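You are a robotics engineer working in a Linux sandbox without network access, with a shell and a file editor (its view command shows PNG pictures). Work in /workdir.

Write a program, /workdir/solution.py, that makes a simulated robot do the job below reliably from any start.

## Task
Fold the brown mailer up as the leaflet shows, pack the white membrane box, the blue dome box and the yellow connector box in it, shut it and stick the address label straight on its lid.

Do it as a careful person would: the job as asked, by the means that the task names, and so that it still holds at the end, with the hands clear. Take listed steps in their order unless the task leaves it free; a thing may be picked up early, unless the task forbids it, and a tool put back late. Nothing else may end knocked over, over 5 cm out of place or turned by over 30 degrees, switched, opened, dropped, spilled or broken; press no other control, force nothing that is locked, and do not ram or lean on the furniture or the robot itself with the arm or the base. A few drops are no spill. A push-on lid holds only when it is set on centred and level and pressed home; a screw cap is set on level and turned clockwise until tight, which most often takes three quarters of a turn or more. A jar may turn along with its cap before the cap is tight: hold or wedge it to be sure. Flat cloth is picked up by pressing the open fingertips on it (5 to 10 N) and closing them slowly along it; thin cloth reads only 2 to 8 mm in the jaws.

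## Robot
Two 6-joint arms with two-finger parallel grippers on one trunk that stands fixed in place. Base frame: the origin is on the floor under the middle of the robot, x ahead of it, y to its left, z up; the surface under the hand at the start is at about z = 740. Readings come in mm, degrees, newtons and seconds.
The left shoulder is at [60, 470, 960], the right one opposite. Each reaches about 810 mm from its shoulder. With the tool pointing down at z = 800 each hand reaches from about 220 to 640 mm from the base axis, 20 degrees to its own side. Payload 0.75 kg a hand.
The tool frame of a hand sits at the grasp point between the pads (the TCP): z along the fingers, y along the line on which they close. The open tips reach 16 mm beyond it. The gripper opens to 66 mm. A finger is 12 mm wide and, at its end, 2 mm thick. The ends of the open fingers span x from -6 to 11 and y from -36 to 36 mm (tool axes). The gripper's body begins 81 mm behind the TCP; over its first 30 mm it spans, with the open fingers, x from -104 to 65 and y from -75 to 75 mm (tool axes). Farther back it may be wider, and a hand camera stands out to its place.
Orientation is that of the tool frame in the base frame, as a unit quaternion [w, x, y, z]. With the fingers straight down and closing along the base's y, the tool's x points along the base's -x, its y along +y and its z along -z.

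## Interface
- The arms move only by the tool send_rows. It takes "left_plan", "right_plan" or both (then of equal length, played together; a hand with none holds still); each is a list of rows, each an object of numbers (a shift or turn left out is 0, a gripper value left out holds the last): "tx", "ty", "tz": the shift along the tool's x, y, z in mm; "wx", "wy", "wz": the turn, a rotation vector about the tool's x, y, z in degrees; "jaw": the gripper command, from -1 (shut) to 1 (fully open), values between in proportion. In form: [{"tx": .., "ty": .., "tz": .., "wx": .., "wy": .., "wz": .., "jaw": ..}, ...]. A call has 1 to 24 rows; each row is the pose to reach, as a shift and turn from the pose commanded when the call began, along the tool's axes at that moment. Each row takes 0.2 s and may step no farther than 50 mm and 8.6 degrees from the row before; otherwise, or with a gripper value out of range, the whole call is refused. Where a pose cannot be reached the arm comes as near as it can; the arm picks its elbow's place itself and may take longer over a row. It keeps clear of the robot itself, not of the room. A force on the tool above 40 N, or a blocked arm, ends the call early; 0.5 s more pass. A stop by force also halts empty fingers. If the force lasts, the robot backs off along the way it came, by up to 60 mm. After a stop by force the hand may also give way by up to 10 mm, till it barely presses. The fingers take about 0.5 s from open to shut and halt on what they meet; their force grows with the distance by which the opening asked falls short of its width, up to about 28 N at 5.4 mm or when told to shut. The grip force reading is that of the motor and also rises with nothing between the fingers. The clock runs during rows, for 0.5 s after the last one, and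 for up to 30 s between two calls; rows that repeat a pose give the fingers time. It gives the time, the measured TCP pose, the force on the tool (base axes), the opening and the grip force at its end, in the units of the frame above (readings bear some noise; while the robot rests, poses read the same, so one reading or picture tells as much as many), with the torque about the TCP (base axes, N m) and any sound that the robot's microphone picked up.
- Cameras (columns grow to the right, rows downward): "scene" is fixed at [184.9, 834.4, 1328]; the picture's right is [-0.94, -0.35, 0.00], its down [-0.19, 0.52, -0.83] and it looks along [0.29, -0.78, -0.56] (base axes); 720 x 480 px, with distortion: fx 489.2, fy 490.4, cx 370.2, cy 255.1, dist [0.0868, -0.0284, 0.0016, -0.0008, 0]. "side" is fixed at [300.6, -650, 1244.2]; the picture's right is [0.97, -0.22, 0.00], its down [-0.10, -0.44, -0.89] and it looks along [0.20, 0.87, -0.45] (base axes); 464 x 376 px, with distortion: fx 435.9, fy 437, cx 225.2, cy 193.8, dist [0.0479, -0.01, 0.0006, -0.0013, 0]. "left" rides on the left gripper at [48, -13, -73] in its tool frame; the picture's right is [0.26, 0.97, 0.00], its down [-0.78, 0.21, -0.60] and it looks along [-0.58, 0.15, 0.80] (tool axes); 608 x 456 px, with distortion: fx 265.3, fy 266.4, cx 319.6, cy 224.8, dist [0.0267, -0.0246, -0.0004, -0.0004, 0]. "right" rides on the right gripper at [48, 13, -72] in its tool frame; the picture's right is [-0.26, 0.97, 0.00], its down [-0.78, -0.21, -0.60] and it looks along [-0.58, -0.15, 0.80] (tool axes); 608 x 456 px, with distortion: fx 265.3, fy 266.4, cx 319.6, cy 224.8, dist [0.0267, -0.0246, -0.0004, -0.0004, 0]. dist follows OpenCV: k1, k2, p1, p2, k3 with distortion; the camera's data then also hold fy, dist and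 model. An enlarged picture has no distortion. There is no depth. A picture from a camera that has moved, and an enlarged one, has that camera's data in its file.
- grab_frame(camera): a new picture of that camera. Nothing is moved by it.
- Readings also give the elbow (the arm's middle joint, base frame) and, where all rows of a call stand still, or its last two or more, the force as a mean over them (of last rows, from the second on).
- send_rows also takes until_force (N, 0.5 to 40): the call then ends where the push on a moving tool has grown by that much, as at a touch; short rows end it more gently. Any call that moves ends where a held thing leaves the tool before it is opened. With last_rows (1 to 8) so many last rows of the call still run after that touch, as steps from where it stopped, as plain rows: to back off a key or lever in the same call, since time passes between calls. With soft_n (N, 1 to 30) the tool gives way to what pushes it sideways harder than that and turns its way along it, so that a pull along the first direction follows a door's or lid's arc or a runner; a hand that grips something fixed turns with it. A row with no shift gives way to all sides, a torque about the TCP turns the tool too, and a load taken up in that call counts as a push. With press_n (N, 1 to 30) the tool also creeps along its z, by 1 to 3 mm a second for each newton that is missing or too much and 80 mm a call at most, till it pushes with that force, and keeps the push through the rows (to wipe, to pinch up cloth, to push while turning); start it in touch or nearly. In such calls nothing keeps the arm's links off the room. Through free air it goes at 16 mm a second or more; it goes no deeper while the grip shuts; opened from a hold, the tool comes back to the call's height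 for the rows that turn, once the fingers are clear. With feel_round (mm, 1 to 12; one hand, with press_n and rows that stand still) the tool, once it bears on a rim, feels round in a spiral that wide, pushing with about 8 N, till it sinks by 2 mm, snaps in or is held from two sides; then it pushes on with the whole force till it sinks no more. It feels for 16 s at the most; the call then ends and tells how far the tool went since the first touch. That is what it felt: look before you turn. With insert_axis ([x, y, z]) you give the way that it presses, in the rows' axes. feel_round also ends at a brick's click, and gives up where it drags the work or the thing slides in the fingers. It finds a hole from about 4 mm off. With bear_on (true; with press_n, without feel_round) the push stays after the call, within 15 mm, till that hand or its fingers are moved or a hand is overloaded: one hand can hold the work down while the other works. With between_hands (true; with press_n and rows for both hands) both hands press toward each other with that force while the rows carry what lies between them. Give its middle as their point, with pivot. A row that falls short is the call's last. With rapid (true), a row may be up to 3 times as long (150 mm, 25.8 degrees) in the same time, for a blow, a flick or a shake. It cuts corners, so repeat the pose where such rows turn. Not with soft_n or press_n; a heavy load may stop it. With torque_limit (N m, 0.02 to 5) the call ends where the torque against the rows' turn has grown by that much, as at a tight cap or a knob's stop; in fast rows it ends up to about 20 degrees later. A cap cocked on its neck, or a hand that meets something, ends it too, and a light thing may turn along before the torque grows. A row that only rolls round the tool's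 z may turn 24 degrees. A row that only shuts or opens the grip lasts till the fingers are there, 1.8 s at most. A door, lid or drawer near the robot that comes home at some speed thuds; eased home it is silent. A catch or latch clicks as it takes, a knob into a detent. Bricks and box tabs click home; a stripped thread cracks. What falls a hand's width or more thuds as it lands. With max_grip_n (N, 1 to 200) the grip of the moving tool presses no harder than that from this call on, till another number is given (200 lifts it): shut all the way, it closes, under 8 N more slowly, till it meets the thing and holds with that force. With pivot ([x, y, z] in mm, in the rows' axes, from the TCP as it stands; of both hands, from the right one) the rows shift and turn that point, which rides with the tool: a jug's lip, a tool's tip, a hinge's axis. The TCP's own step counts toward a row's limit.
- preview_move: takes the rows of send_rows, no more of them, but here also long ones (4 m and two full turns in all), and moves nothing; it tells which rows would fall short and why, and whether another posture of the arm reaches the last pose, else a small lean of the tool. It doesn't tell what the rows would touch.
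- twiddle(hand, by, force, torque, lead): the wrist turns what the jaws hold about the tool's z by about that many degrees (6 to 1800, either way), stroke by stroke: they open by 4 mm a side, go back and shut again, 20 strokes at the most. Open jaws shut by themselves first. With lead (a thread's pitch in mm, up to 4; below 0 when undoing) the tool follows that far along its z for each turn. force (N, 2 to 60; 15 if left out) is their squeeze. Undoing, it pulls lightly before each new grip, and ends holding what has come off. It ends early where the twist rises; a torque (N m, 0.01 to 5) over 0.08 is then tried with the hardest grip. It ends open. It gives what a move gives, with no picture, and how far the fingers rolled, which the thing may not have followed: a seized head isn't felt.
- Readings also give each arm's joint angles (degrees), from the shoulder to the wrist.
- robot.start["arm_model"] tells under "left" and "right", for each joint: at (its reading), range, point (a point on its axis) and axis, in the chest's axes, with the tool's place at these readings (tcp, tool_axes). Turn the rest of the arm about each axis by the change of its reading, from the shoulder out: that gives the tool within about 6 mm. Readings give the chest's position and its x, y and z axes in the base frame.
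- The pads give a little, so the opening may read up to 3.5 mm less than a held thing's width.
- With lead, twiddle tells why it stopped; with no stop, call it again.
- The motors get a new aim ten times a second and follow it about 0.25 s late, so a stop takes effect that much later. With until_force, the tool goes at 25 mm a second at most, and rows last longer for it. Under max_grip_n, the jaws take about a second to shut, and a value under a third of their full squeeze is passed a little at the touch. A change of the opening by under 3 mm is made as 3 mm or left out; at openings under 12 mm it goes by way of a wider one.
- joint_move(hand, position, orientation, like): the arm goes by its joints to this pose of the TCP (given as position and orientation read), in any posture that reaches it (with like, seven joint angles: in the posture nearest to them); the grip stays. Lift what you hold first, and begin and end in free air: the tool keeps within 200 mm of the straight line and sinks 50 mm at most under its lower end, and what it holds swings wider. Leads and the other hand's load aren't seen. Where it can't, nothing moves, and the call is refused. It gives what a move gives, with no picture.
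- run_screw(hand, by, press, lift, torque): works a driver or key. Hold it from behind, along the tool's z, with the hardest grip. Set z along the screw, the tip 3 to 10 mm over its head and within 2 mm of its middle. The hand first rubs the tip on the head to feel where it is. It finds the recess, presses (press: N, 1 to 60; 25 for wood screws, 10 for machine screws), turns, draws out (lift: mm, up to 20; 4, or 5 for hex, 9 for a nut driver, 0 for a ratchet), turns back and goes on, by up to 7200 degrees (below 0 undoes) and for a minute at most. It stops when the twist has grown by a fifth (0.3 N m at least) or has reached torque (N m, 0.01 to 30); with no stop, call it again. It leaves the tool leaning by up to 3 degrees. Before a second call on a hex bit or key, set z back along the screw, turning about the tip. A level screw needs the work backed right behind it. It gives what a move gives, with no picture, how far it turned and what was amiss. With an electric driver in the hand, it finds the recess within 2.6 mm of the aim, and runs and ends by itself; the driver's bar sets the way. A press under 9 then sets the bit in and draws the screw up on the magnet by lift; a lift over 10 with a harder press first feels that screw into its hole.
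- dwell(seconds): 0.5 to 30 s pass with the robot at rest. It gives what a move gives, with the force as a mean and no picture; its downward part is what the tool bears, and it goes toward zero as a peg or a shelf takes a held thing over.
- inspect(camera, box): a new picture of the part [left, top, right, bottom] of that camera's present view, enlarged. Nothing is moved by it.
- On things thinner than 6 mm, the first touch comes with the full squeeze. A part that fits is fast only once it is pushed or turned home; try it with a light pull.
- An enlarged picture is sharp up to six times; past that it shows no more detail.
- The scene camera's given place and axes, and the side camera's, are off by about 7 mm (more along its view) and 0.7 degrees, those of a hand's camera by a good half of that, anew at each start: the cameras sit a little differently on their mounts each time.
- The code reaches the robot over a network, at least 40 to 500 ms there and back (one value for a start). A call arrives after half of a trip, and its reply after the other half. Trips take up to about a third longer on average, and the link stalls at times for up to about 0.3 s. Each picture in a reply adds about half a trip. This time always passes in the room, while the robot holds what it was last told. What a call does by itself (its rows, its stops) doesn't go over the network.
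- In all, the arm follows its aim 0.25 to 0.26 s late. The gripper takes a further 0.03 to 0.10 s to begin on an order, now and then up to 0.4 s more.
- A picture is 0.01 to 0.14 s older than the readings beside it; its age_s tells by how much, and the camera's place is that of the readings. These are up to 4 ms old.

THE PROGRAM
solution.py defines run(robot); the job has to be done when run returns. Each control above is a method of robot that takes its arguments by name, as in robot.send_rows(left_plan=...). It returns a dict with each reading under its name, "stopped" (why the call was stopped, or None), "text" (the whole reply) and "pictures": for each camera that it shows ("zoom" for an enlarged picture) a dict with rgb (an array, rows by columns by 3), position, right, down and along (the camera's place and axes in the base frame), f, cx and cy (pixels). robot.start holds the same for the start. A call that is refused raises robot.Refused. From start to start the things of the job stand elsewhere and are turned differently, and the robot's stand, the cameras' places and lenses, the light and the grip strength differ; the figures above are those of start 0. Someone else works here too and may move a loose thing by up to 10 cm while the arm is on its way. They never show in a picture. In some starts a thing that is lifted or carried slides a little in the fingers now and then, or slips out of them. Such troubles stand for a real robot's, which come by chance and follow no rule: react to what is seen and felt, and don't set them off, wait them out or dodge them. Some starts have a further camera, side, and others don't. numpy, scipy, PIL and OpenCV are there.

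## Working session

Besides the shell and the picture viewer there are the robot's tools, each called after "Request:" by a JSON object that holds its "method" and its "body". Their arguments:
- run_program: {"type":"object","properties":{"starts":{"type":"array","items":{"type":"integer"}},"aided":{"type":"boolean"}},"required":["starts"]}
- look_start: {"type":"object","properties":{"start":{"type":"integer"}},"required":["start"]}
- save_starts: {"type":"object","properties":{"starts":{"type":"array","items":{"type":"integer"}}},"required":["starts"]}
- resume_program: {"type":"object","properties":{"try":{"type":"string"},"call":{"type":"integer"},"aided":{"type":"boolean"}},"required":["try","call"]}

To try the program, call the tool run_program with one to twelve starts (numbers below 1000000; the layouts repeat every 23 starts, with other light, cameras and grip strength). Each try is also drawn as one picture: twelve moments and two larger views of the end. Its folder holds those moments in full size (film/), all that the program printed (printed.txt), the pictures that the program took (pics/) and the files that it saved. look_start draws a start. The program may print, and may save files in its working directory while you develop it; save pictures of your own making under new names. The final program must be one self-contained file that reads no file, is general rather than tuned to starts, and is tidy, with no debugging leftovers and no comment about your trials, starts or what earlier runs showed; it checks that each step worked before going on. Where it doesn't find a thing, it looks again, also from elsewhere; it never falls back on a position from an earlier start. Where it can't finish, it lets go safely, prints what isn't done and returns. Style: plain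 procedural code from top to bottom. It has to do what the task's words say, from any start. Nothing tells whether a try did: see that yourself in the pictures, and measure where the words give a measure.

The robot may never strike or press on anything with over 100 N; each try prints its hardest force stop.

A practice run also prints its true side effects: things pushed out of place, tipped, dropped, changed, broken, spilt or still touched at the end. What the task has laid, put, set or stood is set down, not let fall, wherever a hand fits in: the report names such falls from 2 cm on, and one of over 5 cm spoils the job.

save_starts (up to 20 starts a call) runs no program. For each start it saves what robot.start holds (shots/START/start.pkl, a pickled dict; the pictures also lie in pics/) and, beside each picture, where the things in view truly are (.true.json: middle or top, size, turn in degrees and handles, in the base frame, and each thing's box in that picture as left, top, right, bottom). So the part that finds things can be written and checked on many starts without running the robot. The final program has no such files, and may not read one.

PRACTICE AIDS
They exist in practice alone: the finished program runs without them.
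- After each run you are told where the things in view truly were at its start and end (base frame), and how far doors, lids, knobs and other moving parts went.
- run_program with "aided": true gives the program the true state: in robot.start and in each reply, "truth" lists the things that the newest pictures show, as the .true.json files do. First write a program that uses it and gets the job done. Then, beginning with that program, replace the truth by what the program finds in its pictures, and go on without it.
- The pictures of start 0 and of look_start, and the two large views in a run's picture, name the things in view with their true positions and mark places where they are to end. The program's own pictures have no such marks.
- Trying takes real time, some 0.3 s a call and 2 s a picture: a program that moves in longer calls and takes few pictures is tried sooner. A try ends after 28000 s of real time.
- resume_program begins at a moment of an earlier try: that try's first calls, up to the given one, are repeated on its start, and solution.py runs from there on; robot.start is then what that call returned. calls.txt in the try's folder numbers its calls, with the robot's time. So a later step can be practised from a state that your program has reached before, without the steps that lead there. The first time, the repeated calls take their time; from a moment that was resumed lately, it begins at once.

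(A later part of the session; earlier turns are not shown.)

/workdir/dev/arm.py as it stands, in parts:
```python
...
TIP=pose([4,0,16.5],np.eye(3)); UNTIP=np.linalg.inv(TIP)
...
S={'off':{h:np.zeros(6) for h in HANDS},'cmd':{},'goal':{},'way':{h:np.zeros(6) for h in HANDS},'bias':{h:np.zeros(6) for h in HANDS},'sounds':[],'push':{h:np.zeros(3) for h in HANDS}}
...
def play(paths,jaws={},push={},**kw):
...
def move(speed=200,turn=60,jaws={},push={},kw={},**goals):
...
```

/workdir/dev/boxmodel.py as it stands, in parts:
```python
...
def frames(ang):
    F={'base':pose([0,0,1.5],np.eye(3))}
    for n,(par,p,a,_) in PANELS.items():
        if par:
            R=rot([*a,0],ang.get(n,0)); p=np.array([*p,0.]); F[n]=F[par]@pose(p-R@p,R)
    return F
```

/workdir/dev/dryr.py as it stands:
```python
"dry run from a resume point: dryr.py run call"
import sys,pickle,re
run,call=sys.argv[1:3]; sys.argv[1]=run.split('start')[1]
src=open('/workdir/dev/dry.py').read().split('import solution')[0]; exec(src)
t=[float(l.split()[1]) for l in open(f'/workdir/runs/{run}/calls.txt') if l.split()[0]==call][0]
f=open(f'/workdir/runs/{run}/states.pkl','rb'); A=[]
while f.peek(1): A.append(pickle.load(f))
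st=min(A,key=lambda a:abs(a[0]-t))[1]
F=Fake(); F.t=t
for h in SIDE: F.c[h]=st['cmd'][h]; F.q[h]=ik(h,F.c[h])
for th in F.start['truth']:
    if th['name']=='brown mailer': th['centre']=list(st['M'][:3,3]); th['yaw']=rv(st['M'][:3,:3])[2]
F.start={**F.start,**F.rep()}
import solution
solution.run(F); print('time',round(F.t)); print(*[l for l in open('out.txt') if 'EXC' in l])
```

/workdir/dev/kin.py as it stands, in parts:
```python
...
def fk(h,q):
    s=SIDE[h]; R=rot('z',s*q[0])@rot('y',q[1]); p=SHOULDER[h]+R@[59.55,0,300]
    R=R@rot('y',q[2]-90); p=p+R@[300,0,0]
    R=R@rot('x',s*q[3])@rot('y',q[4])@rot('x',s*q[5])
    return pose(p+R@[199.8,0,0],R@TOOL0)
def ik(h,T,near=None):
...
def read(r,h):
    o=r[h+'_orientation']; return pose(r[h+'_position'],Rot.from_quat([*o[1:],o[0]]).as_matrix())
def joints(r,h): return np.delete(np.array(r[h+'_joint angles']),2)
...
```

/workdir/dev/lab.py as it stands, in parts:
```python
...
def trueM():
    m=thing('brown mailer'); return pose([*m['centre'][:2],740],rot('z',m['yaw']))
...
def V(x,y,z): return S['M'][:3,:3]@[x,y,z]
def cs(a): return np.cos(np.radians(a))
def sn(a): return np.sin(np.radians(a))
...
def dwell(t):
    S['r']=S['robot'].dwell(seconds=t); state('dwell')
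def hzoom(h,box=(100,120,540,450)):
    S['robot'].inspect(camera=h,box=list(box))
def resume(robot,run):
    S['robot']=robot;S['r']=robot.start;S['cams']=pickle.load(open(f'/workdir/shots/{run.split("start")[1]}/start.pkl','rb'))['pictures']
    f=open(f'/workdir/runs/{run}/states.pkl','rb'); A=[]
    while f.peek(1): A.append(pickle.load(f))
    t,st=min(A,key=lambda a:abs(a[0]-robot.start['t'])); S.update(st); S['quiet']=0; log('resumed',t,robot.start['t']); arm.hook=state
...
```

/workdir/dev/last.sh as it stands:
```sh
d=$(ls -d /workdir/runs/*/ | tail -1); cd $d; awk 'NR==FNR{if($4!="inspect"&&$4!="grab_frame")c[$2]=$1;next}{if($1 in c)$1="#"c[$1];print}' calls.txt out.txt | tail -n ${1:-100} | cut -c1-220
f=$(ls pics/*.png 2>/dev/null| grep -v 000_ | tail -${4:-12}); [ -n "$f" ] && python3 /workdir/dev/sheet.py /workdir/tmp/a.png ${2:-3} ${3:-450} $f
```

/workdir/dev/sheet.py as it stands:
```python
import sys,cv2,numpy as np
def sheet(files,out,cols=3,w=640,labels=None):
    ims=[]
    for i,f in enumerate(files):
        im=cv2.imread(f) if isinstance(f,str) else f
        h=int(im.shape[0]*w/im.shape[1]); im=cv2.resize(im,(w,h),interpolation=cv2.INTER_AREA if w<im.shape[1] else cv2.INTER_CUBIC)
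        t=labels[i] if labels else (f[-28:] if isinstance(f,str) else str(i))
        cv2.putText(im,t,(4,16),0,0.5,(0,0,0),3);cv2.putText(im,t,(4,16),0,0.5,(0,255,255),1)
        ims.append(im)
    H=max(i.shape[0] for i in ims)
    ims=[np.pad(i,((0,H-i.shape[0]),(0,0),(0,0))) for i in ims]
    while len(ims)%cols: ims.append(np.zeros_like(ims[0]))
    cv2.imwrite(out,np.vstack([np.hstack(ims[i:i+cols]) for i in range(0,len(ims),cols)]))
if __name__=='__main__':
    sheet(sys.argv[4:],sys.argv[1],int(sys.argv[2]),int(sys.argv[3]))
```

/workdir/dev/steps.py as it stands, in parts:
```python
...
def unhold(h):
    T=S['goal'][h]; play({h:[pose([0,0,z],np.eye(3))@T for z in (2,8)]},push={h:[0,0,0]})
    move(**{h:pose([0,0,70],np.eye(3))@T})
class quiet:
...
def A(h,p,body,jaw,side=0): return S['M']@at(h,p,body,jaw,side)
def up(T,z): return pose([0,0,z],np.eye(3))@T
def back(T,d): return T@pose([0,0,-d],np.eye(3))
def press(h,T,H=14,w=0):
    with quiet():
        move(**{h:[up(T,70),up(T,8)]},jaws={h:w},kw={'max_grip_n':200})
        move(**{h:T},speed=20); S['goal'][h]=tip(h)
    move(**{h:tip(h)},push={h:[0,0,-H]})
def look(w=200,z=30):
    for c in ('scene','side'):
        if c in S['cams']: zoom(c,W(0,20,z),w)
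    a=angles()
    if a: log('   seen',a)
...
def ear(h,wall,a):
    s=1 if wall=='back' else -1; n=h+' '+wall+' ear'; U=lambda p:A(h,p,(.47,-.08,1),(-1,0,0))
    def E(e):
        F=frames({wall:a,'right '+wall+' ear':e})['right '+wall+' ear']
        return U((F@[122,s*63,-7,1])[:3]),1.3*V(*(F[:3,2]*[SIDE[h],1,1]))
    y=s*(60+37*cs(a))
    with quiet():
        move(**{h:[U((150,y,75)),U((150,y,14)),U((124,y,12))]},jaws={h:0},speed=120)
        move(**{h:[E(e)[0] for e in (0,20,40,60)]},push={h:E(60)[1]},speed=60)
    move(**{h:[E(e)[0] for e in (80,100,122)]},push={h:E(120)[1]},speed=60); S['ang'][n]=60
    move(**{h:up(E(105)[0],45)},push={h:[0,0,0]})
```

```bash
cd /workdir
cat > solution.py <<'E'
import sys
sys.path.insert(0,'/workdir/dev')
from steps import *
@safe
def run(robot):
    resume(robot,'033_start12'); h='right'; ang=S['ang']; S['M']=trueM()
    U=lambda x,z,t=0,w=0:A(h,(x,0,z),(np.tan(np.radians(t)),-.17,1),(-1,0,0),w/2)
    move(right=[U(165,100),U(155,52)],jaws={h:0})
    for x,z,w in ((125,55,0),(105,61,0),(90,63,10),(75,63,30),(60,62,52)): move(right=U(x,z,0,w),jaws={h:w},push={h:V(-1.5,0,0)},speed=40)
    look(110)
    move(right=U(58,54,18,50),jaws={h:50},speed=25,turn=30,push={h:V(0,0,-1)})
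    for x,z,t,w in ((60,44,14,42),(61,34,8,38),(65,24,0,33),(70,14,0,27)): move(right=U(x,z,t,w),jaws={h:w},speed=20,turn=20)
    hzoom(h)
    for w in (18,12,0): move(right=U(90-w/2,14,0,w),jaws={h:w},speed=20,push={h:[0,0,0]}); dwell(.5)
    move(right=U(90,9,0,0),speed=20,push={h:[0,0,-8]}); dwell(.5)
    hzoom(h); look(110)
    move(right=U(78,10,0,24),jaws={h:24},push={h:[0,0,0]}); dwell(.5)
E
python3 dev/dryr.py 033_start12 169
```

```text
time 227
```

Request:
{"method": "resume_program", "body": {"try": "033_start12", "call": 169, "aided": true}}

```text
start 12: the program ran to its end; ended at 233 s after 27 calls; force stops 0; side effects: pk box is still touched; pk box right inner is still touched; picture: runs/035_start12/film.png
truly, at the start (base frame, mm): brown mailer middle [395.0, 18.0, 741.0], turned -88.0 degrees; white membrane box middle [310.0, 208.0, 748.0], turned -102.0 degrees; brown mailer inside top [399.0, 18.0, 743.0], turned -88.0 degrees; blue dome box middle [494.0, 276.0, 748.0], turned -14.0 degrees; yellow connector box middle [623.0, 177.0, 748.0], turned -95.0 degrees; address label middle [299.0, -358.0, 815.0], turned -80.0 degrees; brown mailer right front ear middle [328.0, -95.0, 741.0], turned to -0.0 degrees (shut 90.0, open 0.0); brown mailer right outer wall middle [400.0, -100.0, 741.0], turned to -0.0 degrees (shut 90.0, open 0.0); brown mailer right wall top middle [401.0, -128.0, 741.0], turned to 0.0 degrees (shut 90.0, open 0.0); brown mailer right inner wall middle [402.0, -155.0, 741.0], turned to 0.0 degrees (shut 90.0, open 0.0); brown mailer front wall middle [322.0, 15.0, 741.0], turned to 0.0 degrees (shut 90.0, open 0.0); brown mailer right back ear middle [471.0, -90.0, 741.0], turned to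 0.0 degrees (shut 90.0, open 0.0); brown mailer back wall middle [468.0, 21.0, 741.0], turned to -0.0 degrees (shut 90.0, open 0.0); brown mailer left inner wall middle [388.0, 191.0, 741.0], turned to 0.0 degrees (shut 90.0, open 0.0); brown mailer left wall top middle [389.0, 164.0, 741.0], turned to 0.0 degrees (shut 90.0, open 0.0); brown mailer right lid wing middle [544.0, -76.0, 741.0], turned to 0.0 degrees (shut 90.0, open 0.0)
truly, at the end (base frame, mm): brown mailer middle [359.0, 27.0, 741.0], turned -89.0 degrees; white membrane box middle [329.0, 422.0, 748.0], turned -180.0 degrees; brown mailer inside top [363.0, 27.0, 743.0], turned -89.0 degrees; blue dome box middle [515.0, 199.0, 748.0], turned -10.0 degrees; yellow connector box middle [623.0, 177.0, 748.0], turned -95.0 degrees; address label middle [299.0, -358.0, 815.0], turned -80.0 degrees; brown mailer right inner wall middle [361.0, -38.0, 786.0], turned to 86.4 degrees (shut 90.0, open 0.0); brown mailer right wall top middle [362.0, -61.0, 793.0], turned to 24.4 degrees (shut 90.0, open 0.0); brown mailer right outer wall middle [362.0, -65.0, 766.0], turned to 94.5 degrees (shut 90.0, open 0.0); brown mailer right front ear middle [318.0, -61.0, 772.0], turned to 98.0 degrees (shut 90.0, open 0.0); brown mailer right back ear middle [403.0, -53.0, 770.0], turned to 117.4 degrees (shut 90.0, open 0.0); brown mailer front wall middle [298.0, 25.0, 762.0], turned to 58.3 degrees (shut 90.0, open 0.0); brown mailer back wall middle [419.0, 28.0, 764.0], turned to 64.1 degrees (shut 90.0, open 0.0); brown mailer left outer wall middle [357.0, 145.0, 742.0], turned to 1.0 degrees (shut 90.0, open 0.0); brown mailer left front ear middle [296.0, 136.0, 761.0], turned to 0.0 degrees (shut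 90.0, open 0.0); brown mailer left back ear middle [415.0, 139.0, 762.0], turned to -0.1 degrees (shut 90.0, open 0.0)
truly, parts that move: brown mailer right front ear turns from 90 (shut) to 0 (open) degrees: -0 at the start, -0 to 115.9 on the way, 98 at the end; brown mailer right outer wall turns from 90 (shut) to 0 (open) degrees: -0 at the start, -0 to 102.6 on the way, 94.5 at the end; brown mailer right wall top turns from 90 (shut) to 0 (open) degrees: 0 at the start, 0 to 40 on the way, 24.4 at the end; brown mailer right inner wall turns from 90 (shut) to 0 (open) degrees: 0 at the start, 0 to 120.7 on the way, 86.4 at the end; brown mailer front wall turns from 90 (shut) to 0 (open) degrees: 0 at the start, 0 to 59.9 on the way, 58.3 at the end; brown mailer right back ear turns from 90 (shut) to 0 (open) degrees: 0 at the start, 0 to 126.6 on the way, 117.4 at the end; brown mailer back wall turns from 90 (shut) to 0 (open) degrees: -0 at the start, -0 to 66.8 on the way, 64.1 at the end; brown mailer left inner wall turns from 90 (shut) to 0 (open) degrees: 0 at the start, 0 to 0 on the way, 0 at the end
```

```bash
cd /workdir; bash dev/last.sh
```

```text
resumed 207.3 207.5
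#170 8 r157,1,54 e2,1,2 w0/14 F0
#171 9 r119,-3,56 e-6,-3,1 w0/15 F0
#172 9 r102,-2,62 e-3,-2,1 w0/15 F1 bw=58 rbe=68 rfe=69 riw=72 row=56
#173 9 r90,-3,64 e-5,-3,1 w9/0 F0 bw=56 rbe=70 rfe=72 riw=78 row=60 rwt=21
#174 9 r86,-1,64 e-4,-1,1 w30/0 F1 riw=82 row=62
#175 9 r81,-2,63 e-5,-2,1 w52/0 F0 rbe=63 rfe=65 riw=71 row=51 rwt=19
#178 11 r93,-2,56 e-11,-4,18 w49/0 F16 bw=51 rbe=76 rfe=71 riw=89 row=60 rwt=21
#179 12 r81,-2,57 e-18,-4,23 w40/0 F22 rbe=90 rfe=79 riw=87 row=72
#180 12 r57,-3,59 e-23,-3,27 w35/0 F22 rbe=99 rfe=83 row=80
#181 12 r56,-2,55 e-26,-2,31 w31/0 F25 rbe=103 rfe=85 riw=85 row=83
#182 12 r50,-2,52 e-33,-2,38 w24/0 F27 bw=56 rbe=115 rfe=95 row=93
#184 14 r57,-2,53 e-33,-2,39 w16/0 F22 rbe=113 rfe=90 riw=84 row=90 rwt=22
#185 14 dwell r57,-2,53 e-33,-2,39 w16/0 F23
#186 14 r59,-2,51 e-31,-2,37 w9/0 F27 bw=58 rbe=115 rfe=94 row=92
#187 14 dwell r59,-2,51 e-31,-2,37 w9/0 F27
#188 14 r60,-2,48 e-30,-2,34 w0/16 F25 bw=61 rbe=120 rfe=102 row=96 rwt=23
#189 14 dwell r60,-2,48 e-30,-2,34 w0/16 F25
#190 15 r57,-2,45 e-33,-2,36 w0/16 F31 bw=66 rbe=126 rfe=112 row=101
#191 15 dwell r56,-2,45 e-34,-2,36 w0/16 F31
   seen bw=67
#195 17 r51,-2,49 e-39,-2,39 w19/0 F31 359,27,741,-89,0 bw=64 rbe=118 rfe=99 riw=86 row=95
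#196 17 dwell r52,-2,49 e-38,-2,39 w20/0 F30 rfe=98
```

```bash
cd /workdir; cat >> dev/steps.py <<'E'
def fork(h,O,N,y=0,lean=-.17):
    d=np.subtract(O,N); w=np.hypot(*d)
    return A(h,((O[0]+N[0])/2,y,(O[1]+N[1])/2),(-d[1]/w,lean,d[0]/w),(-d[0],0,-d[1])),w
E
cat > solution.py <<'E'
import sys
sys.path.insert(0,'/workdir/dev')
from steps import *
@safe
def run(robot):
    resume(robot,'033_start12'); h='right'; ang=S['ang']; S['M']=trueM()
    T,w=fork(h,(138,33),(103,58))
    move(right=[up(T,45),T],jaws={h:w},speed=100)
    for O,N in (((120,36),(86,60)),((96,36),(62,60)),((96,32),(61,44)),((96,25),(67,30)),((96,18),(75,20))):
        T,w=fork(h,O,N); move(right=T,jaws={h:w},push={h:V(-1.5,0,0)},speed=30,turn=25)
    hzoom(h)
    for w in (14,0): move(right=fork(h,(96,16),(84,16))[0],jaws={h:w},speed=20,push={h:[0,0,0]}); dwell(.5)
    move(right=fork(h,(96,12),(84,12))[0],speed=20,push={h:[0,0,-8]}); dwell(.5)
    hzoom(h); look(110)
    move(right=fork(h,(96,14),(84,14))[0],jaws={h:24},push={h:[0,0,0]}); dwell(.5)
E
python3 dev/dryr.py 033_start12 169
```

```text
time 221
```

Request:
{"method": "resume_program", "body": {"try": "033_start12", "call": 169, "aided": true}}

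```text
start 12: the program ran to its end; ended at 225 s after 18 calls; force stops 0; side effects: pk box is still touched; pk box right inner is still touched; picture: runs/036_start12/film.png
truly, at the start (base frame, mm): brown mailer middle [395.0, 18.0, 741.0], turned -88.0 degrees; white membrane box middle [310.0, 208.0, 748.0], turned -102.0 degrees; brown mailer inside top [399.0, 18.0, 743.0], turned -88.0 degrees; blue dome box middle [494.0, 276.0, 748.0], turned -14.0 degrees; yellow connector box middle [623.0, 177.0, 748.0], turned -95.0 degrees; address label middle [299.0, -358.0, 815.0], turned -80.0 degrees; brown mailer right front ear middle [328.0, -95.0, 741.0], turned to -0.0 degrees (shut 90.0, open 0.0); brown mailer right outer wall middle [400.0, -100.0, 741.0], turned to -0.0 degrees (shut 90.0, open 0.0); brown mailer right wall top middle [401.0, -128.0, 741.0], turned to 0.0 degrees (shut 90.0, open 0.0); brown mailer right inner wall middle [402.0, -155.0, 741.0], turned to 0.0 degrees (shut 90.0, open 0.0); brown mailer front wall middle [322.0, 15.0, 741.0], turned to 0.0 degrees (shut 90.0, open 0.0); brown mailer right back ear middle [471.0, -90.0, 741.0], turned to 0.0 degrees (shut 90.0, open 0.0); brown mailer back wall middle [468.0, 21.0, 741.0], turned to -0.0 degrees (shut 90.0, open 0.0); brown mailer left inner wall middle [388.0, 191.0, 741.0], turned to 0.0 degrees (shut 90.0, open 0.0); brown mailer left wall top middle [389.0, 164.0, 741.0], turned to 0.0 degrees (shut 90.0, open 0.0); brown mailer right lid wing middle [544.0, -76.0, 741.0], turned to 0.0 degrees (shut 90.0, open 0.0)
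truly, at the end (base frame, mm): brown mailer middle [360.0, 27.0, 741.0], turned -89.0 degrees; white membrane box middle [329.0, 422.0, 748.0], turned -180.0 degrees; brown mailer inside top [364.0, 28.0, 743.0], turned -89.0 degrees; blue dome box middle [515.0, 199.0, 748.0], turned -10.0 degrees; yellow connector box middle [623.0, 177.0, 748.0], turned -95.0 degrees; address label middle [299.0, -358.0, 815.0], turned -80.0 degrees; brown mailer right inner wall middle [362.0, -54.0, 773.0], turned to 120.0 degrees (shut 90.0, open 0.0); brown mailer right outer wall middle [362.0, -66.0, 766.0], turned to 90.1 degrees (shut 90.0, open 0.0); brown mailer right wall top middle [362.0, -63.0, 793.0], turned to 42.0 degrees (shut 90.0, open 0.0); brown mailer right front ear middle [320.0, -64.0, 772.0], turned to 89.5 degrees (shut 90.0, open 0.0); brown mailer right back ear middle [404.0, -62.0, 772.0], turned to 89.6 degrees (shut 90.0, open 0.0); brown mailer front wall middle [299.0, 26.0, 763.0], turned to 60.3 degrees (shut 90.0, open 0.0); brown mailer left outer wall middle [357.0, 145.0, 742.0], turned to 1.0 degrees (shut 90.0, open 0.0); brown mailer back wall middle [420.0, 29.0, 763.0], turned to 60.0 degrees (shut 90.0, open 0.0); brown mailer left front ear middle [297.0, 137.0, 762.0], turned to 0.0 degrees (shut 90.0, open 0.0); brown mailer left back ear middle [417.0, 139.0, 761.0], turned to -0.1 degrees (shut 90.0, open 0.0)
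truly, parts that move: brown mailer right front ear turns from 90 (shut) to 0 (open) degrees: -0 at the start, -0 to 92 on the way, 89.5 at the end; brown mailer right outer wall turns from 90 (shut) to 0 (open) degrees: -0 at the start, -0 to 91.4 on the way, 90.1 at the end; brown mailer right wall top turns from 90 (shut) to 0 (open) degrees: 0 at the start, 0 to 44.8 on the way, 42 at the end; brown mailer right inner wall turns from 90 (shut) to 0 (open) degrees: 0 at the start, 0 to 120 on the way, 120 at the end; brown mailer front wall turns from 90 (shut) to 0 (open) degrees: 0 at the start, 0 to 60.3 on the way, 60.3 at the end; brown mailer right back ear turns from 90 (shut) to 0 (open) degrees: 0 at the start, 0 to 92.3 on the way, 89.6 at the end; brown mailer back wall turns from 90 (shut) to 0 (open) degrees: -0 at the start, -0 to 60 on the way, 60 at the end; brown mailer left inner wall turns from 90 (shut) to 0 (open) degrees: 0 at the start, 0 to 0 on the way, 0 at the end
```

```bash
cd /workdir; bash dev/last.sh
```

```text
resumed 207.3 207.5
#170 8 r139,-1,32 e1,-1,-1 w43/0 F1 rbe=62 rfe=62 riw=85 row=47 rwt=21
#171 10 r118,-2,35 e-3,-2,-0 w43/0 F2 bw=56 rbe=68 rfe=70 row=58 rwt=22
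#172 10 r96,-1,34 e-1,-1,-1 w43/1 F2 bw=54 rbe=85 rfe=86 riw=76 row=83 rwt=20
#173 10 r92,-0,33 e-3,-0,1 w36/1 F2 rbe=91 rfe=90 riw=91 row=90 rwt=24
#174 10 r76,1,33 e-5,1,5 w30/3 F8 rbe=92 rfe=92 riw=106 row=91 rwt=26
#175 10 r78,1,31 e-8,1,12 w27/18 F17 rfe=90 riw=110 rwt=27
#177 12 r80,1,30 e-10,1,14 w24/18 F16 bw=56 rbe=88 rfe=88 riw=112 row=88 rwt=33
#178 12 dwell r81,2,29 e-9,2,13 w24/16 F16 riw=113
#179 12 r81,2,28 e-9,2,12 w22/17 F15 bw=57 riw=115 rwt=34
#180 12 dwell r82,2,27 e-8,2,11 w21/18 F14 rbe=89 riw=116 row=89 rwt=36
#181 13 r82,2,25 e-8,2,13 w19/15 F26 bw=58 rfe=90 rwt=40
#182 13 dwell r83,2,24 e-7,2,12 w17/19 F24 fw=60 rwt=44
#186 15 r85,-0,18 e-5,-0,4 w25/3 F6 bw=60 riw=120 rwt=42
#187 15 dwell r85,-1,18 e-5,-1,4 w25/2 F5
```

```bash
cd /workdir
sed -n 128,142p runs/032_start12/calls.txt; head -22 runs/032_start12/solution.py | tail -8
```

```text
128 163.6 s send_rows
129 165.9 s send_rows
130 167.5 s send_rows
131 168.7 s send_rows
132 169.6 s send_rows
133 171.0 s send_rows
134 172.9 s send_rows
135 175.3 s send_rows
136 175.3 s inspect
137 175.4 s inspect
138 176.8 s send_rows
139 178.1 s send_rows
140 179.0 s send_rows
141 180.2 s send_rows
142 181.6 s send_rows
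def run(robot):
    resume(robot,'031_start12'); h='right'; ang=S['ang']
    ear(h,'back',61); ear(h,'front',68)
    def I(a,c,s=12,off=0): return S['M']@frames({'right outer':a,'right inner':c})['right inner']@at(h,(149+s,0,off),(1,-.17,0),(0,0,1))
    move(right=[up(I(0,78,14,-22),60),I(0,78,14,-22)],jaws={h:58})
    move(right=I(0,78),jaws={h:0},speed=18)
    move(right=[I(a,c) for a,c in ((20,60),(45,40),(70,15),(90,0))],speed=50,push={h:V(-1.5,0,0)}); ang['right outer']=88
    look(130)
```

```bash
cd /workdir; cat > solution.py <<'E'
import sys
sys.path.insert(0,'/workdir/dev')
from steps import *
@safe
def run(robot):
    resume(robot,'032_start12'); h='right'; ang=S['ang']; S['M']=trueM()
    def I(a,b,s=0,off=0): return S['M']@frames({'right outer':a,'right top':b})['right top']@at(h,(142.2+s,0,off),(1,-.1,0),(0,0,1))
    move(right=I(84,0,21),jaws={h:14},push={h:V(-1,0,0)})
    move(right=I(84,0,-3),speed=40)
    play({h:[I(84,0,-3)]*3},jaws={h:0},kw={'max_grip_n':200}) if 0 else play({h:[I(84,0,-3)]*3},jaws={h:0},max_grip_n=200)
    for a,b,s in ((72,15,-3),(60,30,-2),(50,45,-1),(40,60,0),(25,80,1),(12,100,2),(8,112,3)): move(right=I(a,b,s),turn=25,speed=40,push={h:V(3*sn(a),0,-3*cs(a))})
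    look(110)
    move(right=[I(a,b,3) for a,b in ((30,75),(60,50),(80,40))],speed=50,push={h:V(-1,0,0)})
    move(right=I(45,60,3),push={h:[0,0,0]},speed=60); move(right=I(45,60,6,8),jaws={h:36}); move(right=back(I(45,60,6,8),60)); look(110)
E
python3 dev/dryr.py 032_start12 135
```

```text
line | [11] | right d405-lid 6 | right joint-[ 59.0  55.0  63.0 -21.0  85.0  62.0] 29
line | [13] | hands rail-rail -12 | right joint-[ 61.0  60.0  46.0 -20.0  98.0  60.0] 21
line | [14] | hands rail-rail 1
time 191
```

```bash
cd /workdir; sed -i 's/(25,80,1),(12,100,2),(8,112,3))/(25,78,1),(12,93,2),(6,102,3))/; s/(60,50),(80,40)/(55,50),(70,35)/' solution.py; python3 dev/dryr.py 032_start12 135
```

```text
time 190
```

Request:
{"method": "resume_program", "body": {"try": "032_start12", "call": 135, "aided": true}}

```text
start 12: the program ran to its end; ended at 191 s after 18 calls; force stops 0; side effects: pk box is still touched; picture: runs/037_start12/film.png
truly, at the start (base frame, mm): brown mailer middle [395.0, 18.0, 741.0], turned -88.0 degrees; white membrane box middle [310.0, 208.0, 748.0], turned -102.0 degrees; brown mailer inside top [399.0, 18.0, 743.0], turned -88.0 degrees; blue dome box middle [494.0, 276.0, 748.0], turned -14.0 degrees; yellow connector box middle [623.0, 177.0, 748.0], turned -95.0 degrees; address label middle [299.0, -358.0, 815.0], turned -80.0 degrees; brown mailer right front ear middle [328.0, -95.0, 741.0], turned to -0.0 degrees (shut 90.0, open 0.0); brown mailer right outer wall middle [400.0, -100.0, 741.0], turned to -0.0 degrees (shut 90.0, open 0.0); brown mailer right wall top middle [401.0, -128.0, 741.0], turned to 0.0 degrees (shut 90.0, open 0.0); brown mailer right inner wall middle [402.0, -155.0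, 741.0], turned to 0.0 degrees (shut 90.0, open 0.0); brown mailer front wall middle [322.0, 15.0, 741.0], turned to 0.0 degrees (shut 90.0, open 0.0); brown mailer right back ear middle [471.0, -90.0, 741.0], turned to 0.0 degrees (shut 90.0, open 0.0); brown mailer back wall middle [468.0, 21.0, 741.0], turned to -0.0 degrees (shut 90.0, open 0.0); brown mailer left inner wall middle [388.0, 191.0, 741.0], turned to 0.0 degrees (shut 90.0, open 0.0); brown mailer left wall top middle [389.0, 164.0, 741.0], turned to 0.0 degrees (shut 90.0, open 0.0); brown mailer right lid wing middle [544.0, -76.0, 741.0], turned to 0.0 degrees (shut 90.0, open 0.0)
truly, at the end (base frame, mm): brown mailer middle [359.0, 27.0, 741.0], turned -89.0 degrees; white membrane box middle [329.0, 422.0, 748.0], turned -180.0 degrees; brown mailer inside top [363.0, 27.0, 743.0], turned -89.0 degrees; blue dome box middle [515.0, 199.0, 748.0], turned -10.0 degrees; yellow connector box middle [623.0, 177.0, 748.0], turned -95.0 degrees; address label middle [299.0, -358.0, 815.0], turned -80.0 degrees; brown mailer right inner wall middle [360.0, -104.0, 798.0], turned to 20.9 degrees (shut 90.0, open 0.0); brown mailer front wall middle [298.0, 27.0, 763.0], turned to 60.3 degrees (shut 90.0, open 0.0); brown mailer left outer wall middle [357.0, 145.0, 742.0], turned to 0.6 degrees (shut 90.0, open 0.0); brown mailer back wall middle [422.0, 28.0, 761.0], turned to 52.5 degrees (shut 90.0, open 0.0); brown mailer left front ear middle [297.0, 137.0, 762.0], turned to 0.0 degrees (shut 90.0, open 0.0); brown mailer right wall top middle [360.0, -108.0, 771.0], turned to 48.5 degrees (shut 90.0, open 0.0); brown mailer right front ear middle [316.0, -74.0, 770.0], turned to 59.9 degrees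 (shut 90.0, open 0.0); brown mailer left back ear middle [420.0, 139.0, 760.0], turned to -0.1 degrees (shut 90.0, open 0.0); brown mailer right back ear middle [409.0, -74.0, 770.0], turned to 54.1 degrees (shut 90.0, open 0.0); brown mailer right outer wall middle [360.0, -87.0, 755.0], turned to 32.1 degrees (shut 90.0, open 0.0)
truly, parts that move: brown mailer right front ear turns from 90 (shut) to 0 (open) degrees: -0 at the start, -0 to 121.4 on the way, 59.9 at the end; brown mailer right outer wall turns from 90 (shut) to 0 (open) degrees: -0 at the start, -0.1 to 83.6 on the way, 32.1 at the end; brown mailer right wall top turns from 90 (shut) to 0 (open) degrees: 0 at the start, -1.1 to 95.3 on the way, 48.5 at the end; brown mailer right inner wall turns from 90 (shut) to 0 (open) degrees: 0 at the start, 0 to 64.4 on the way, 20.9 at the end; brown mailer front wall turns from 90 (shut) to 0 (open) degrees: 0 at the start, 0 to 77.6 on the way, 60.3 at the end; brown mailer right back ear turns from 90 (shut) to 0 (open) degrees: 0 at the start, 0 to 110.2 on the way, 54.1 at the end; brown mailer back wall turns from 90 (shut) to 0 (open) degrees: -0 at the start, -0 to 68.9 on the way, 52.5 at the end; brown mailer left inner wall turns from 90 (shut) to 0 (open) degrees: 0 at the start, 0 to 19.5 on the way, 19.5 at the end
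```

```bash
cd /workdir; bash dev/last.sh 100 2 500
```

```text
resumed 175.3 175.3
#136 8 r100,0,70 e-1,0,-1 w14/1 F-2 rbe=75 rfe=77 riw=34 row=69 rwt=4
#137 9 r96,3,56 e-2,3,8 w13/2 F16 rbe=82 rfe=83 riw=22 row=79 rwt=-1
#138 10 r100,-0,45 e2,-0,-2 w2/20 F4 riw=8 rwt=4
#139 11 r111,-0,42 e3,-0,-3 w3/20 F1 rbe=72 rfe=74 riw=11 row=64 rwt=20
#140 11 r119,-2,39 e1,-2,-3 w4/20 F-0 359,28,741,-89,0 rbe=65 rfe=68 row=55 rwt=32
#141 11 r124,-4,36 e-1,-4,-2 w4/20 F-1 358,27,741,-90,0 rbe=59 rfe=63 row=48 rwt=44
#142 11 r128,-4,32 e-3,-4,-1 w4/20 F0 rbe=54 rfe=60 riw=12 row=41 rwt=55
#143 11 r132,-4,23 e-3,-4,0 w4/20 F2 riw=10 row=28 rwt=74
#144 11 r138,-4,12 e-1,-4,-1 w3/20 F4 row=12 rwt=88
#145 11 r139,-3,8 e-0,-3,-2 w2/20 F4 row=6 rwt=95
#148 13 r108,-3,48 e-0,-3,-2 w2/19 F-1 359,27,741,-89,0 rbe=75 rfe=77 riw=8 row=69 rwt=32
#149 14 r126,-3,36 e-0,-3,-2 w2/21 F-2 rbe=55 rfe=60 row=44 rwt=57
#150 14 r102,1,36 e1,1,1 w36/0 F0 riw=20 row=32 rwt=48
#151 14 r84,-6,92 e-1,0,-1 w36/0 F-2
```

```bash
cd /workdir; cat > solution.py <<'E'
import sys
sys.path.insert(0,'/workdir/dev')
from steps import *
@safe
def run(robot):
    resume(robot,'037_start12'); h='right'; ang=S['ang']; S['M']=trueM()
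    def I(a,b,s=0,off=0): return S['M']@frames({'right outer':a,'right top':b})['right top']@at(h,(142.2+s,0,off),(1,-.1,0),(0,0,1))
    move(right=[I(a,b,3) for a,b in ((30,75),(55,50),(75,32))],speed=60,push={h:V(-1,0,0)})
    move(right=I(55,50,8,-3),jaws={h:16},push={h:[0,0,0]}); move(right=I(45,60,65))
    T,w=fork(h,(158,52),(148,58))
    move(right=[up(T,45),T],jaws={h:w},speed=100)
    for O,N in (((145,36),(115,58)),((120,33),(86,58)),((96,36),(62,58)),((96,32),(61,44)),((96,25),(67,30)),((96,18),(75,20))):
        T,w=fork(h,O,N); move(right=T,jaws={h:w},push={h:V(-1.5,0,0)},speed=30,turn=25)
    hzoom(h)
    for w in (14,0): move(right=fork(h,(96,16),(84,16))[0],jaws={h:w},speed=20,push={h:[0,0,0]}); dwell(.5)
    move(right=fork(h,(96,12),(84,12))[0],speed=20,push={h:[0,0,-8]}); dwell(.5)
    hzoom(h); look(110)
    move(right=fork(h,(96,14),(84,14))[0],jaws={h:24},push={h:[0,0,0]}); dwell(.5)
E
python3 dev/dryr.py 037_start12 145
```

```text
time 205
```

Request:
{"method": "resume_program", "body": {"try": "037_start12", "call": 145, "aided": true}}

```text
start 12: the program ran to its end; ended at 208 s after 22 calls; force stops 0; side effects: pk box is still touched; pk box right side is still touched; pk box right inner is still touched; picture: runs/038_start12/film.png
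truly, at the start (base frame, mm): brown mailer middle [395.0, 18.0, 741.0], turned -88.0 degrees; white membrane box middle [310.0, 208.0, 748.0], turned -102.0 degrees; brown mailer inside top [399.0, 18.0, 743.0], turned -88.0 degrees; blue dome box middle [494.0, 276.0, 748.0], turned -14.0 degrees; yellow connector box middle [623.0, 177.0, 748.0], turned -95.0 degrees; address label middle [299.0, -358.0, 815.0], turned -80.0 degrees; brown mailer right front ear middle [328.0, -95.0, 741.0], turned to -0.0 degrees (shut 90.0, open 0.0); brown mailer right outer wall middle [400.0, -100.0, 741.0], turned to -0.0 degrees (shut 90.0, open 0.0); brown mailer right wall top middle [401.0, -128.0, 741.0], turned to 0.0 degrees (shut 90.0, open 0.0); brown mailer right inner wall middle [402.0, -155.0, 741.0], turned to 0.0 degrees (shut 90.0, open 0.0); brown mailer front wall middle [322.0, 15.0, 741.0], turned to 0.0 degrees (shut 90.0, open 0.0); brown mailer right back ear middle [471.0, -90.0, 741.0], turned to 0.0 degrees (shut 90.0, open 0.0); brown mailer back wall middle [468.0, 21.0, 741.0], turned to -0.0 degrees (shut 90.0, open 0.0); brown mailer left inner wall middle [388.0, 191.0, 741.0], turned to 0.0 degrees (shut 90.0, open 0.0); brown mailer left wall top middle [389.0, 164.0, 741.0], turned to 0.0 degrees (shut 90.0, open 0.0); brown mailer right lid wing middle [544.0, -76.0, 741.0], turned to 0.0 degrees (shut 90.0, open 0.0)
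truly, at the end (base frame, mm): brown mailer middle [358.0, 27.0, 741.0], turned -90.0 degrees; white membrane box middle [329.0, 422.0, 748.0], turned -180.0 degrees; brown mailer inside top [362.0, 27.0, 743.0], turned -90.0 degrees; blue dome box middle [515.0, 199.0, 748.0], turned -10.0 degrees; yellow connector box middle [623.0, 177.0, 748.0], turned -95.0 degrees; address label middle [299.0, -358.0, 815.0], turned -80.0 degrees; brown mailer right wall top middle [359.0, -50.0, 791.0], turned to 26.0 degrees (shut 90.0, open 0.0); brown mailer right inner wall middle [359.0, -26.0, 784.0], turned to 70.1 degrees (shut 90.0, open 0.0); brown mailer right outer wall middle [359.0, -59.0, 765.0], turned to 106.7 degrees (shut 90.0, open 0.0); brown mailer right front ear middle [310.0, -50.0, 769.0], turned to 130.7 degrees (shut 90.0, open 0.0); brown mailer right back ear middle [407.0, -50.0, 770.0], turned to 126.6 degrees (shut 90.0, open 0.0); brown mailer front wall middle [296.0, 26.0, 761.0], turned to 55.7 degrees (shut 90.0, open 0.0); brown mailer left outer wall middle [357.0, 145.0, 742.0], turned to 0.6 degrees (shut 90.0, open 0.0); brown mailer back wall middle [421.0, 27.0, 762.0], turned to 55.6 degrees (shut 90.0, open 0.0); brown mailer left front ear middle [296.0, 137.0, 761.0], turned to 0.0 degrees (shut 90.0, open 0.0); brown mailer left back ear middle [419.0, 138.0, 761.0], turned to -0.1 degrees (shut 90.0, open 0.0)
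truly, parts that move: brown mailer right front ear turns from 90 (shut) to 0 (open) degrees: -0 at the start, -0 to 131.6 on the way, 130.7 at the end; brown mailer right outer wall turns from 90 (shut) to 0 (open) degrees: -0 at the start, -0 to 107.5 on the way, 106.7 at the end; brown mailer right wall top turns from 90 (shut) to 0 (open) degrees: 0 at the start, -1.1 to 95 on the way, 26 at the end; brown mailer right inner wall turns from 90 (shut) to 0 (open) degrees: 0 at the start, 0 to 81 on the way, 70.1 at the end; brown mailer front wall turns from 90 (shut) to 0 (open) degrees: 0 at the start, 0 to 60.9 on the way, 55.7 at the end; brown mailer right back ear turns from 90 (shut) to 0 (open) degrees: 0 at the start, 0 to 126.6 on the way, 126.6 at the end; brown mailer back wall turns from 90 (shut) to 0 (open) degrees: -0 at the start, -0 to 55.6 on the way, 55.6 at the end; brown mailer left inner wall turns from 90 (shut) to 0 (open) degrees: 0 at the start, 0 to 0 on the way, 0 at the end
```

```bash
cd /workdir; bash dev/last.sh 100 2 500
```

```text
resumed 185.9 185.9
#146 8 r106,-0,48 e2,-0,-3 w2/20 F-3 rbe=76 rfe=78 row=71 rwt=31
#147 9 r115,-0,45 e1,-0,-3 w16/0 F-2 rbe=54 rfe=60 riw=22 row=34 rwt=47
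#148 9 r103,1,96 e-1,1,-1 w16/0 F-2 row=33
#149 11 r161,-2,50 e2,-2,-2 w13/0 F1
#150 13 r143,-2,36 e-2,-2,0 w37/0 F3 riw=32 row=40 rwt=61
#151 13 r116,-2,35 e-4,-2,2 w43/0 F4 bw=46 rbe=84 rfe=77 riw=37 row=69 rwt=58
#152 13 r95,-1,36 e-1,-1,0 w41/1 F4 rbe=102 rfe=87 riw=35 row=86 rwt=55
#153 13 r88,-0,39 e-8,-0,7 w38/1 F7 bw=50 rbe=116 rfe=104 riw=41 row=97 rwt=49
#154 13 r82,0,39 e-16,-0,15 w34/10 F10 bw=53 fw=57 rbe=124 rfe=125 riw=54 row=105 rwt=37
#155 13 r64,0,43 e-21,0,24 w31/19 F19 fw=56 rbe=126 rfe=132 riw=68 row=107 rwt=26
#157 15 r65,-0,45 e-25,-0,29 w29/16 F18 rbe=125 rfe=128
#158 15 dwell r65,-0,45 e-25,-0,29 w29/16 F18 riw=70 row=106
#159 15 r65,0,45 e-25,0,29 w29/16 F24 rwt=25
#160 15 dwell r65,0,45 e-25,0,29 w28/20 F26 riw=76 rwt=20
#161 16 r65,0,44 e-25,0,32 w28/20 F35 bw=54 riw=81 row=107 rwt=15
#162 16 dwell r65,0,44 e-25,0,32 w28/20 F38 rfe=130
#166 18 r65,-0,44 e-25,-0,30 w30/11 F23 rbe=126 riw=70 rwt=26
#167 18 dwell r65,-0,44 e-25,-0,30 w29/11 F23 bw=56
```

View /workdir/tmp/a.png

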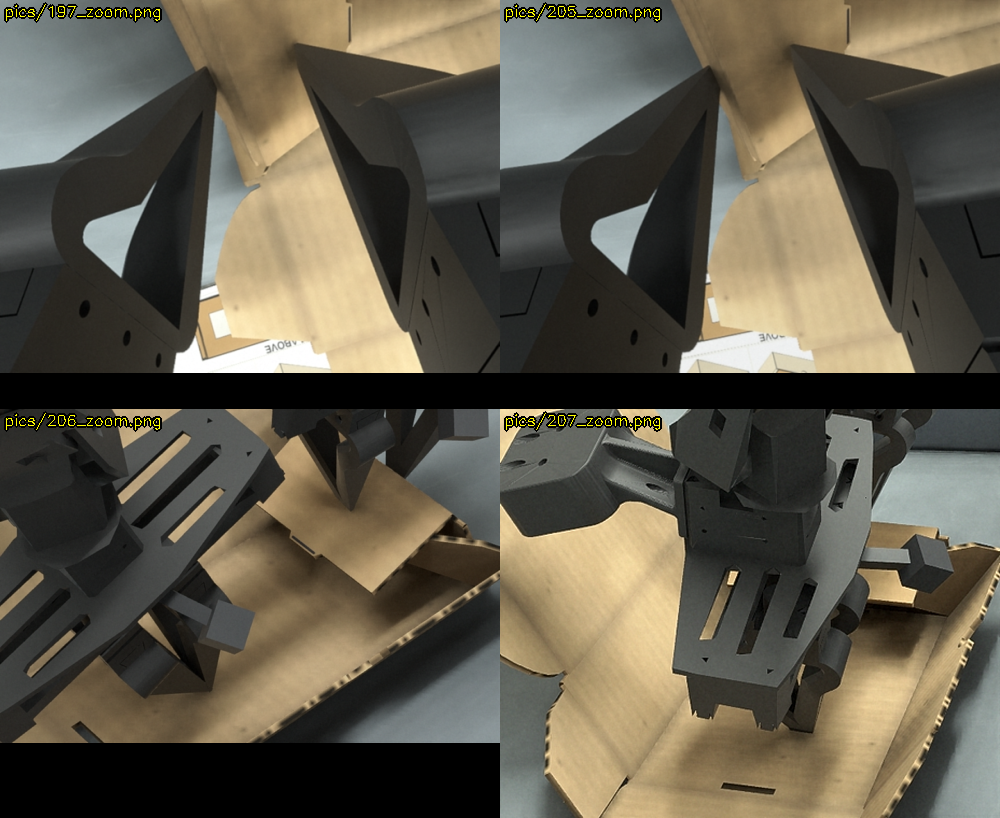

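```bash
cd /workdir
python3 - <<'E'
s=open('dev/steps.py').read()
s=s.replace("U=lambda p:A(h,p,(.47,-.08,1),(-1,0,0))","U=lambda p:A(h,p,(.4,-.15,1),(1,0,0))")
s=s.replace("def fork(h,O,N,y=0,lean=-.17):","def fork(h,O,N,y=-8,lean=-.2):").replace("(-d[0],0,-d[1])),w","(d[0],0,d[1])),w")
s+='''
def I(h,a,b,c,s,off=0):
    return S['M']@frames({h+' outer':a,h+' top':b,h+' inner':c})[h+' inner']@at(h,(149+s,-8,off),(1,-.2,0),(0,0,-1))
def flap(h):
    ang=S['ang']; T=A(h,(203,-8,4),(.2,-.2,1),(1,0,0),33)
    with quiet():
        move(**{h:[up(T,60),T]},jaws={h:66},kw={'max_grip_n':200})
    move(**{h:I(h,0,0,82,10)},jaws={h:0},speed=18)
    move(**{h:[I(h,a,0,c,12) for a,c in ((20,65),(45,42),(70,18),(86,0))]},speed=50,push={h:V(-1.5*SIDE[h],0,0)}); ang[h+' outer']=86; ang[h+' inner']=0
    with quiet():
        move(**{h:I(h,86,0,0,12,9)},jaws={h:22},speed=25,push={h:V(-SIDE[h],0,0)})
        move(**{h:I(h,84,0,0,-9.5,9)},speed=50)
    move(**{h:I(h,84,0,0,-9.5)},jaws={h:0},speed=15)
    move(**{h:[I(h,a,b,0,s-6.8) for a,b,s in ((72,15,-3),(60,30,-2),(40,60,0))]},speed=50,push={h:V(2*SIDE[h],0,-2)})
    move(**{h:[I(h,a,b,0,s-6.8) for a,b,s in ((25,78,1),(12,93,2),(7,101,3))]},speed=50,push={h:V(0,0,-3)})
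    move(**{h:[I(h,a,b,0,-4) for a,b in ((30,75),(55,48),(84,15))]},speed=60,push={h:V(-1.5*SIDE[h],0,0)})
'''
open('dev/steps.py','w').write(s)
E
cat > solution.py <<'E'
import sys
sys.path.insert(0,'/workdir/dev')
from steps import *
@safe
def run(robot):
    resume(robot,'030_start12'); h='right'; g='left'; ang=S['ang']={'front':68,'back':61,'left inner':20,'right inner':20}
    S['M']=trueM()
    move(**{k:[A(k,(150,0,130),(.4,-.15,1),(0,-1,0)),A(k,(130,0,110),(.4,-.15,1),(1,0,0))] for k in HANDS})
    press(h,A(h,(45,-8,3),(.4,-.15,1),(1,0,0)))
    ear(g,'back',61); ear(g,'front',68)
    with quiet(): unhold(h); move(right=A(h,(130,0,110),(.4,-.15,1),(1,0,0)))
    press(g,A(g,(45,-8,3),(.4,-.15,1),(1,0,0)))
    ear(h,'back',58); ear(h,'front',64); S['M']=trueM()
    flap(h); look(130)
E
python3 dev/dryr.py 030_start12 120
```

```text
line | [8] | left joint-[ 38.0   9.0 117.0  21.0  36.0 294.0] -239
line | [9] | left joint-[ 40.0  13.0 117.0  21.0  32.0 202.0] -55
line | [10] | left joint-[ 35.0  19.0 112.0  24.0  32.0 195.0] -40
line | [10] | left joint-[ 39.0  29.0 110.0  30.0  23.0 191.0] -33
line | [10] | left joint-[ 43.0  31.0 106.0  25.0  24.0 200.0] -51
line | [10] | left joint-[ 42.0  24.0 107.0  21.0  30.0 204.0] -59
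line | [10] | left d405-platform -1 | left joint-[ 43.0  21.0 112.0  22.0  28.0 203.0] -57
line | [10] | left joint-[ 46.0  24.0 122.0  35.0  16.0 192.0] -34
line | [10] | left joint-[ 49.0  27.0 115.0  26.0  18.0 204.0] -57
line | [10] | left joint-[ 48.0  19.0 116.0  20.0  25.0 209.0] -68
line | [12] | left joint-[ 50.0  24.0 107.0  17.0  28.0 215.0] -79
line | [12] | left joint-[ 50.0  34.0 106.0  23.0  20.0 209.0] -67
line | [12] | left joint-[ 50.0  35.0 106.0  23.0  19.0 208.0] -65
line | [13] | right joint-[  38.0   35.0   97.0   24.0   30.0 -163.0] 23
line | [13] | right d405-platform -3 | right joint-[  57.0   27.0  120.0   25.0   12.0 -148.0] 24
line | [13] | right d405-platform 3 | right joint-[  55.0   28.0  118.0   25.0   13.0 -149.0] 26
line | [14] | right rail-right inner 7
line | [14] | right rail-right inner -12
line | [14] | right rail-right inner 0
time 204
```

```bash
cd /workdir; cat >> dev/arm.py <<'E'
def swing(jaws={},**goals):
    ends={h:(ik(h,S['goal'][h]@UNTIP,joints(S['r'],h)),ik(h,T@UNTIP)) for h,T in goals.items()}
    move(**{h:[fk(h,a+(b-a)*f)@TIP for f in np.linspace(0,1,13)[1:]] for h,(a,b) in ends.items()},jaws=jaws,speed=250,turn=100)
E
python3 - <<'E'
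s=open('dev/steps.py').read()
s=s.replace("U=lambda p:A(h,p,(.4,-.15,1),(1,0,0))","U=lambda p:A(h,p,(.47,-.08-.06*s,1),(-1,0,0))")
open('dev/steps.py','w').write(s)
E
cat > solution.py <<'E'
import sys
sys.path.insert(0,'/workdir/dev')
from steps import *
@safe
def run(robot):
    resume(robot,'030_start12'); h='right'; g='left'; ang=S['ang']={'front':68,'back':61,'left inner':20,'right inner':20}
    S['M']=trueM(); U=lambda k,*p:A(k,p,(.4,-.1,1),(-1,0,0))
    swing(left=U(g,160,20,120),right=U(h,110,0,110))
    press(h,U(h,45,-8,3))
    ear(g,'back',61); ear(g,'front',68)
    with quiet(): unhold(h); move(right=U(h,150,20,100),left=U(g,60,-8,80))
    press(g,U(g,45,-8,3))
    ear(h,'back',58); ear(h,'front',64); S['M']=trueM()
    swing(right=A(h,(200,-8,90),(.2,-.2,1),(1,0,0),33))
    flap(h); look(130)
E
python3 dev/dryr.py 030_start12 120
```

```text
line | [15] | right rail-right inner 7
line | [15] | right rail-right inner -12
line | [15] | right rail-right inner 0
time 203
```

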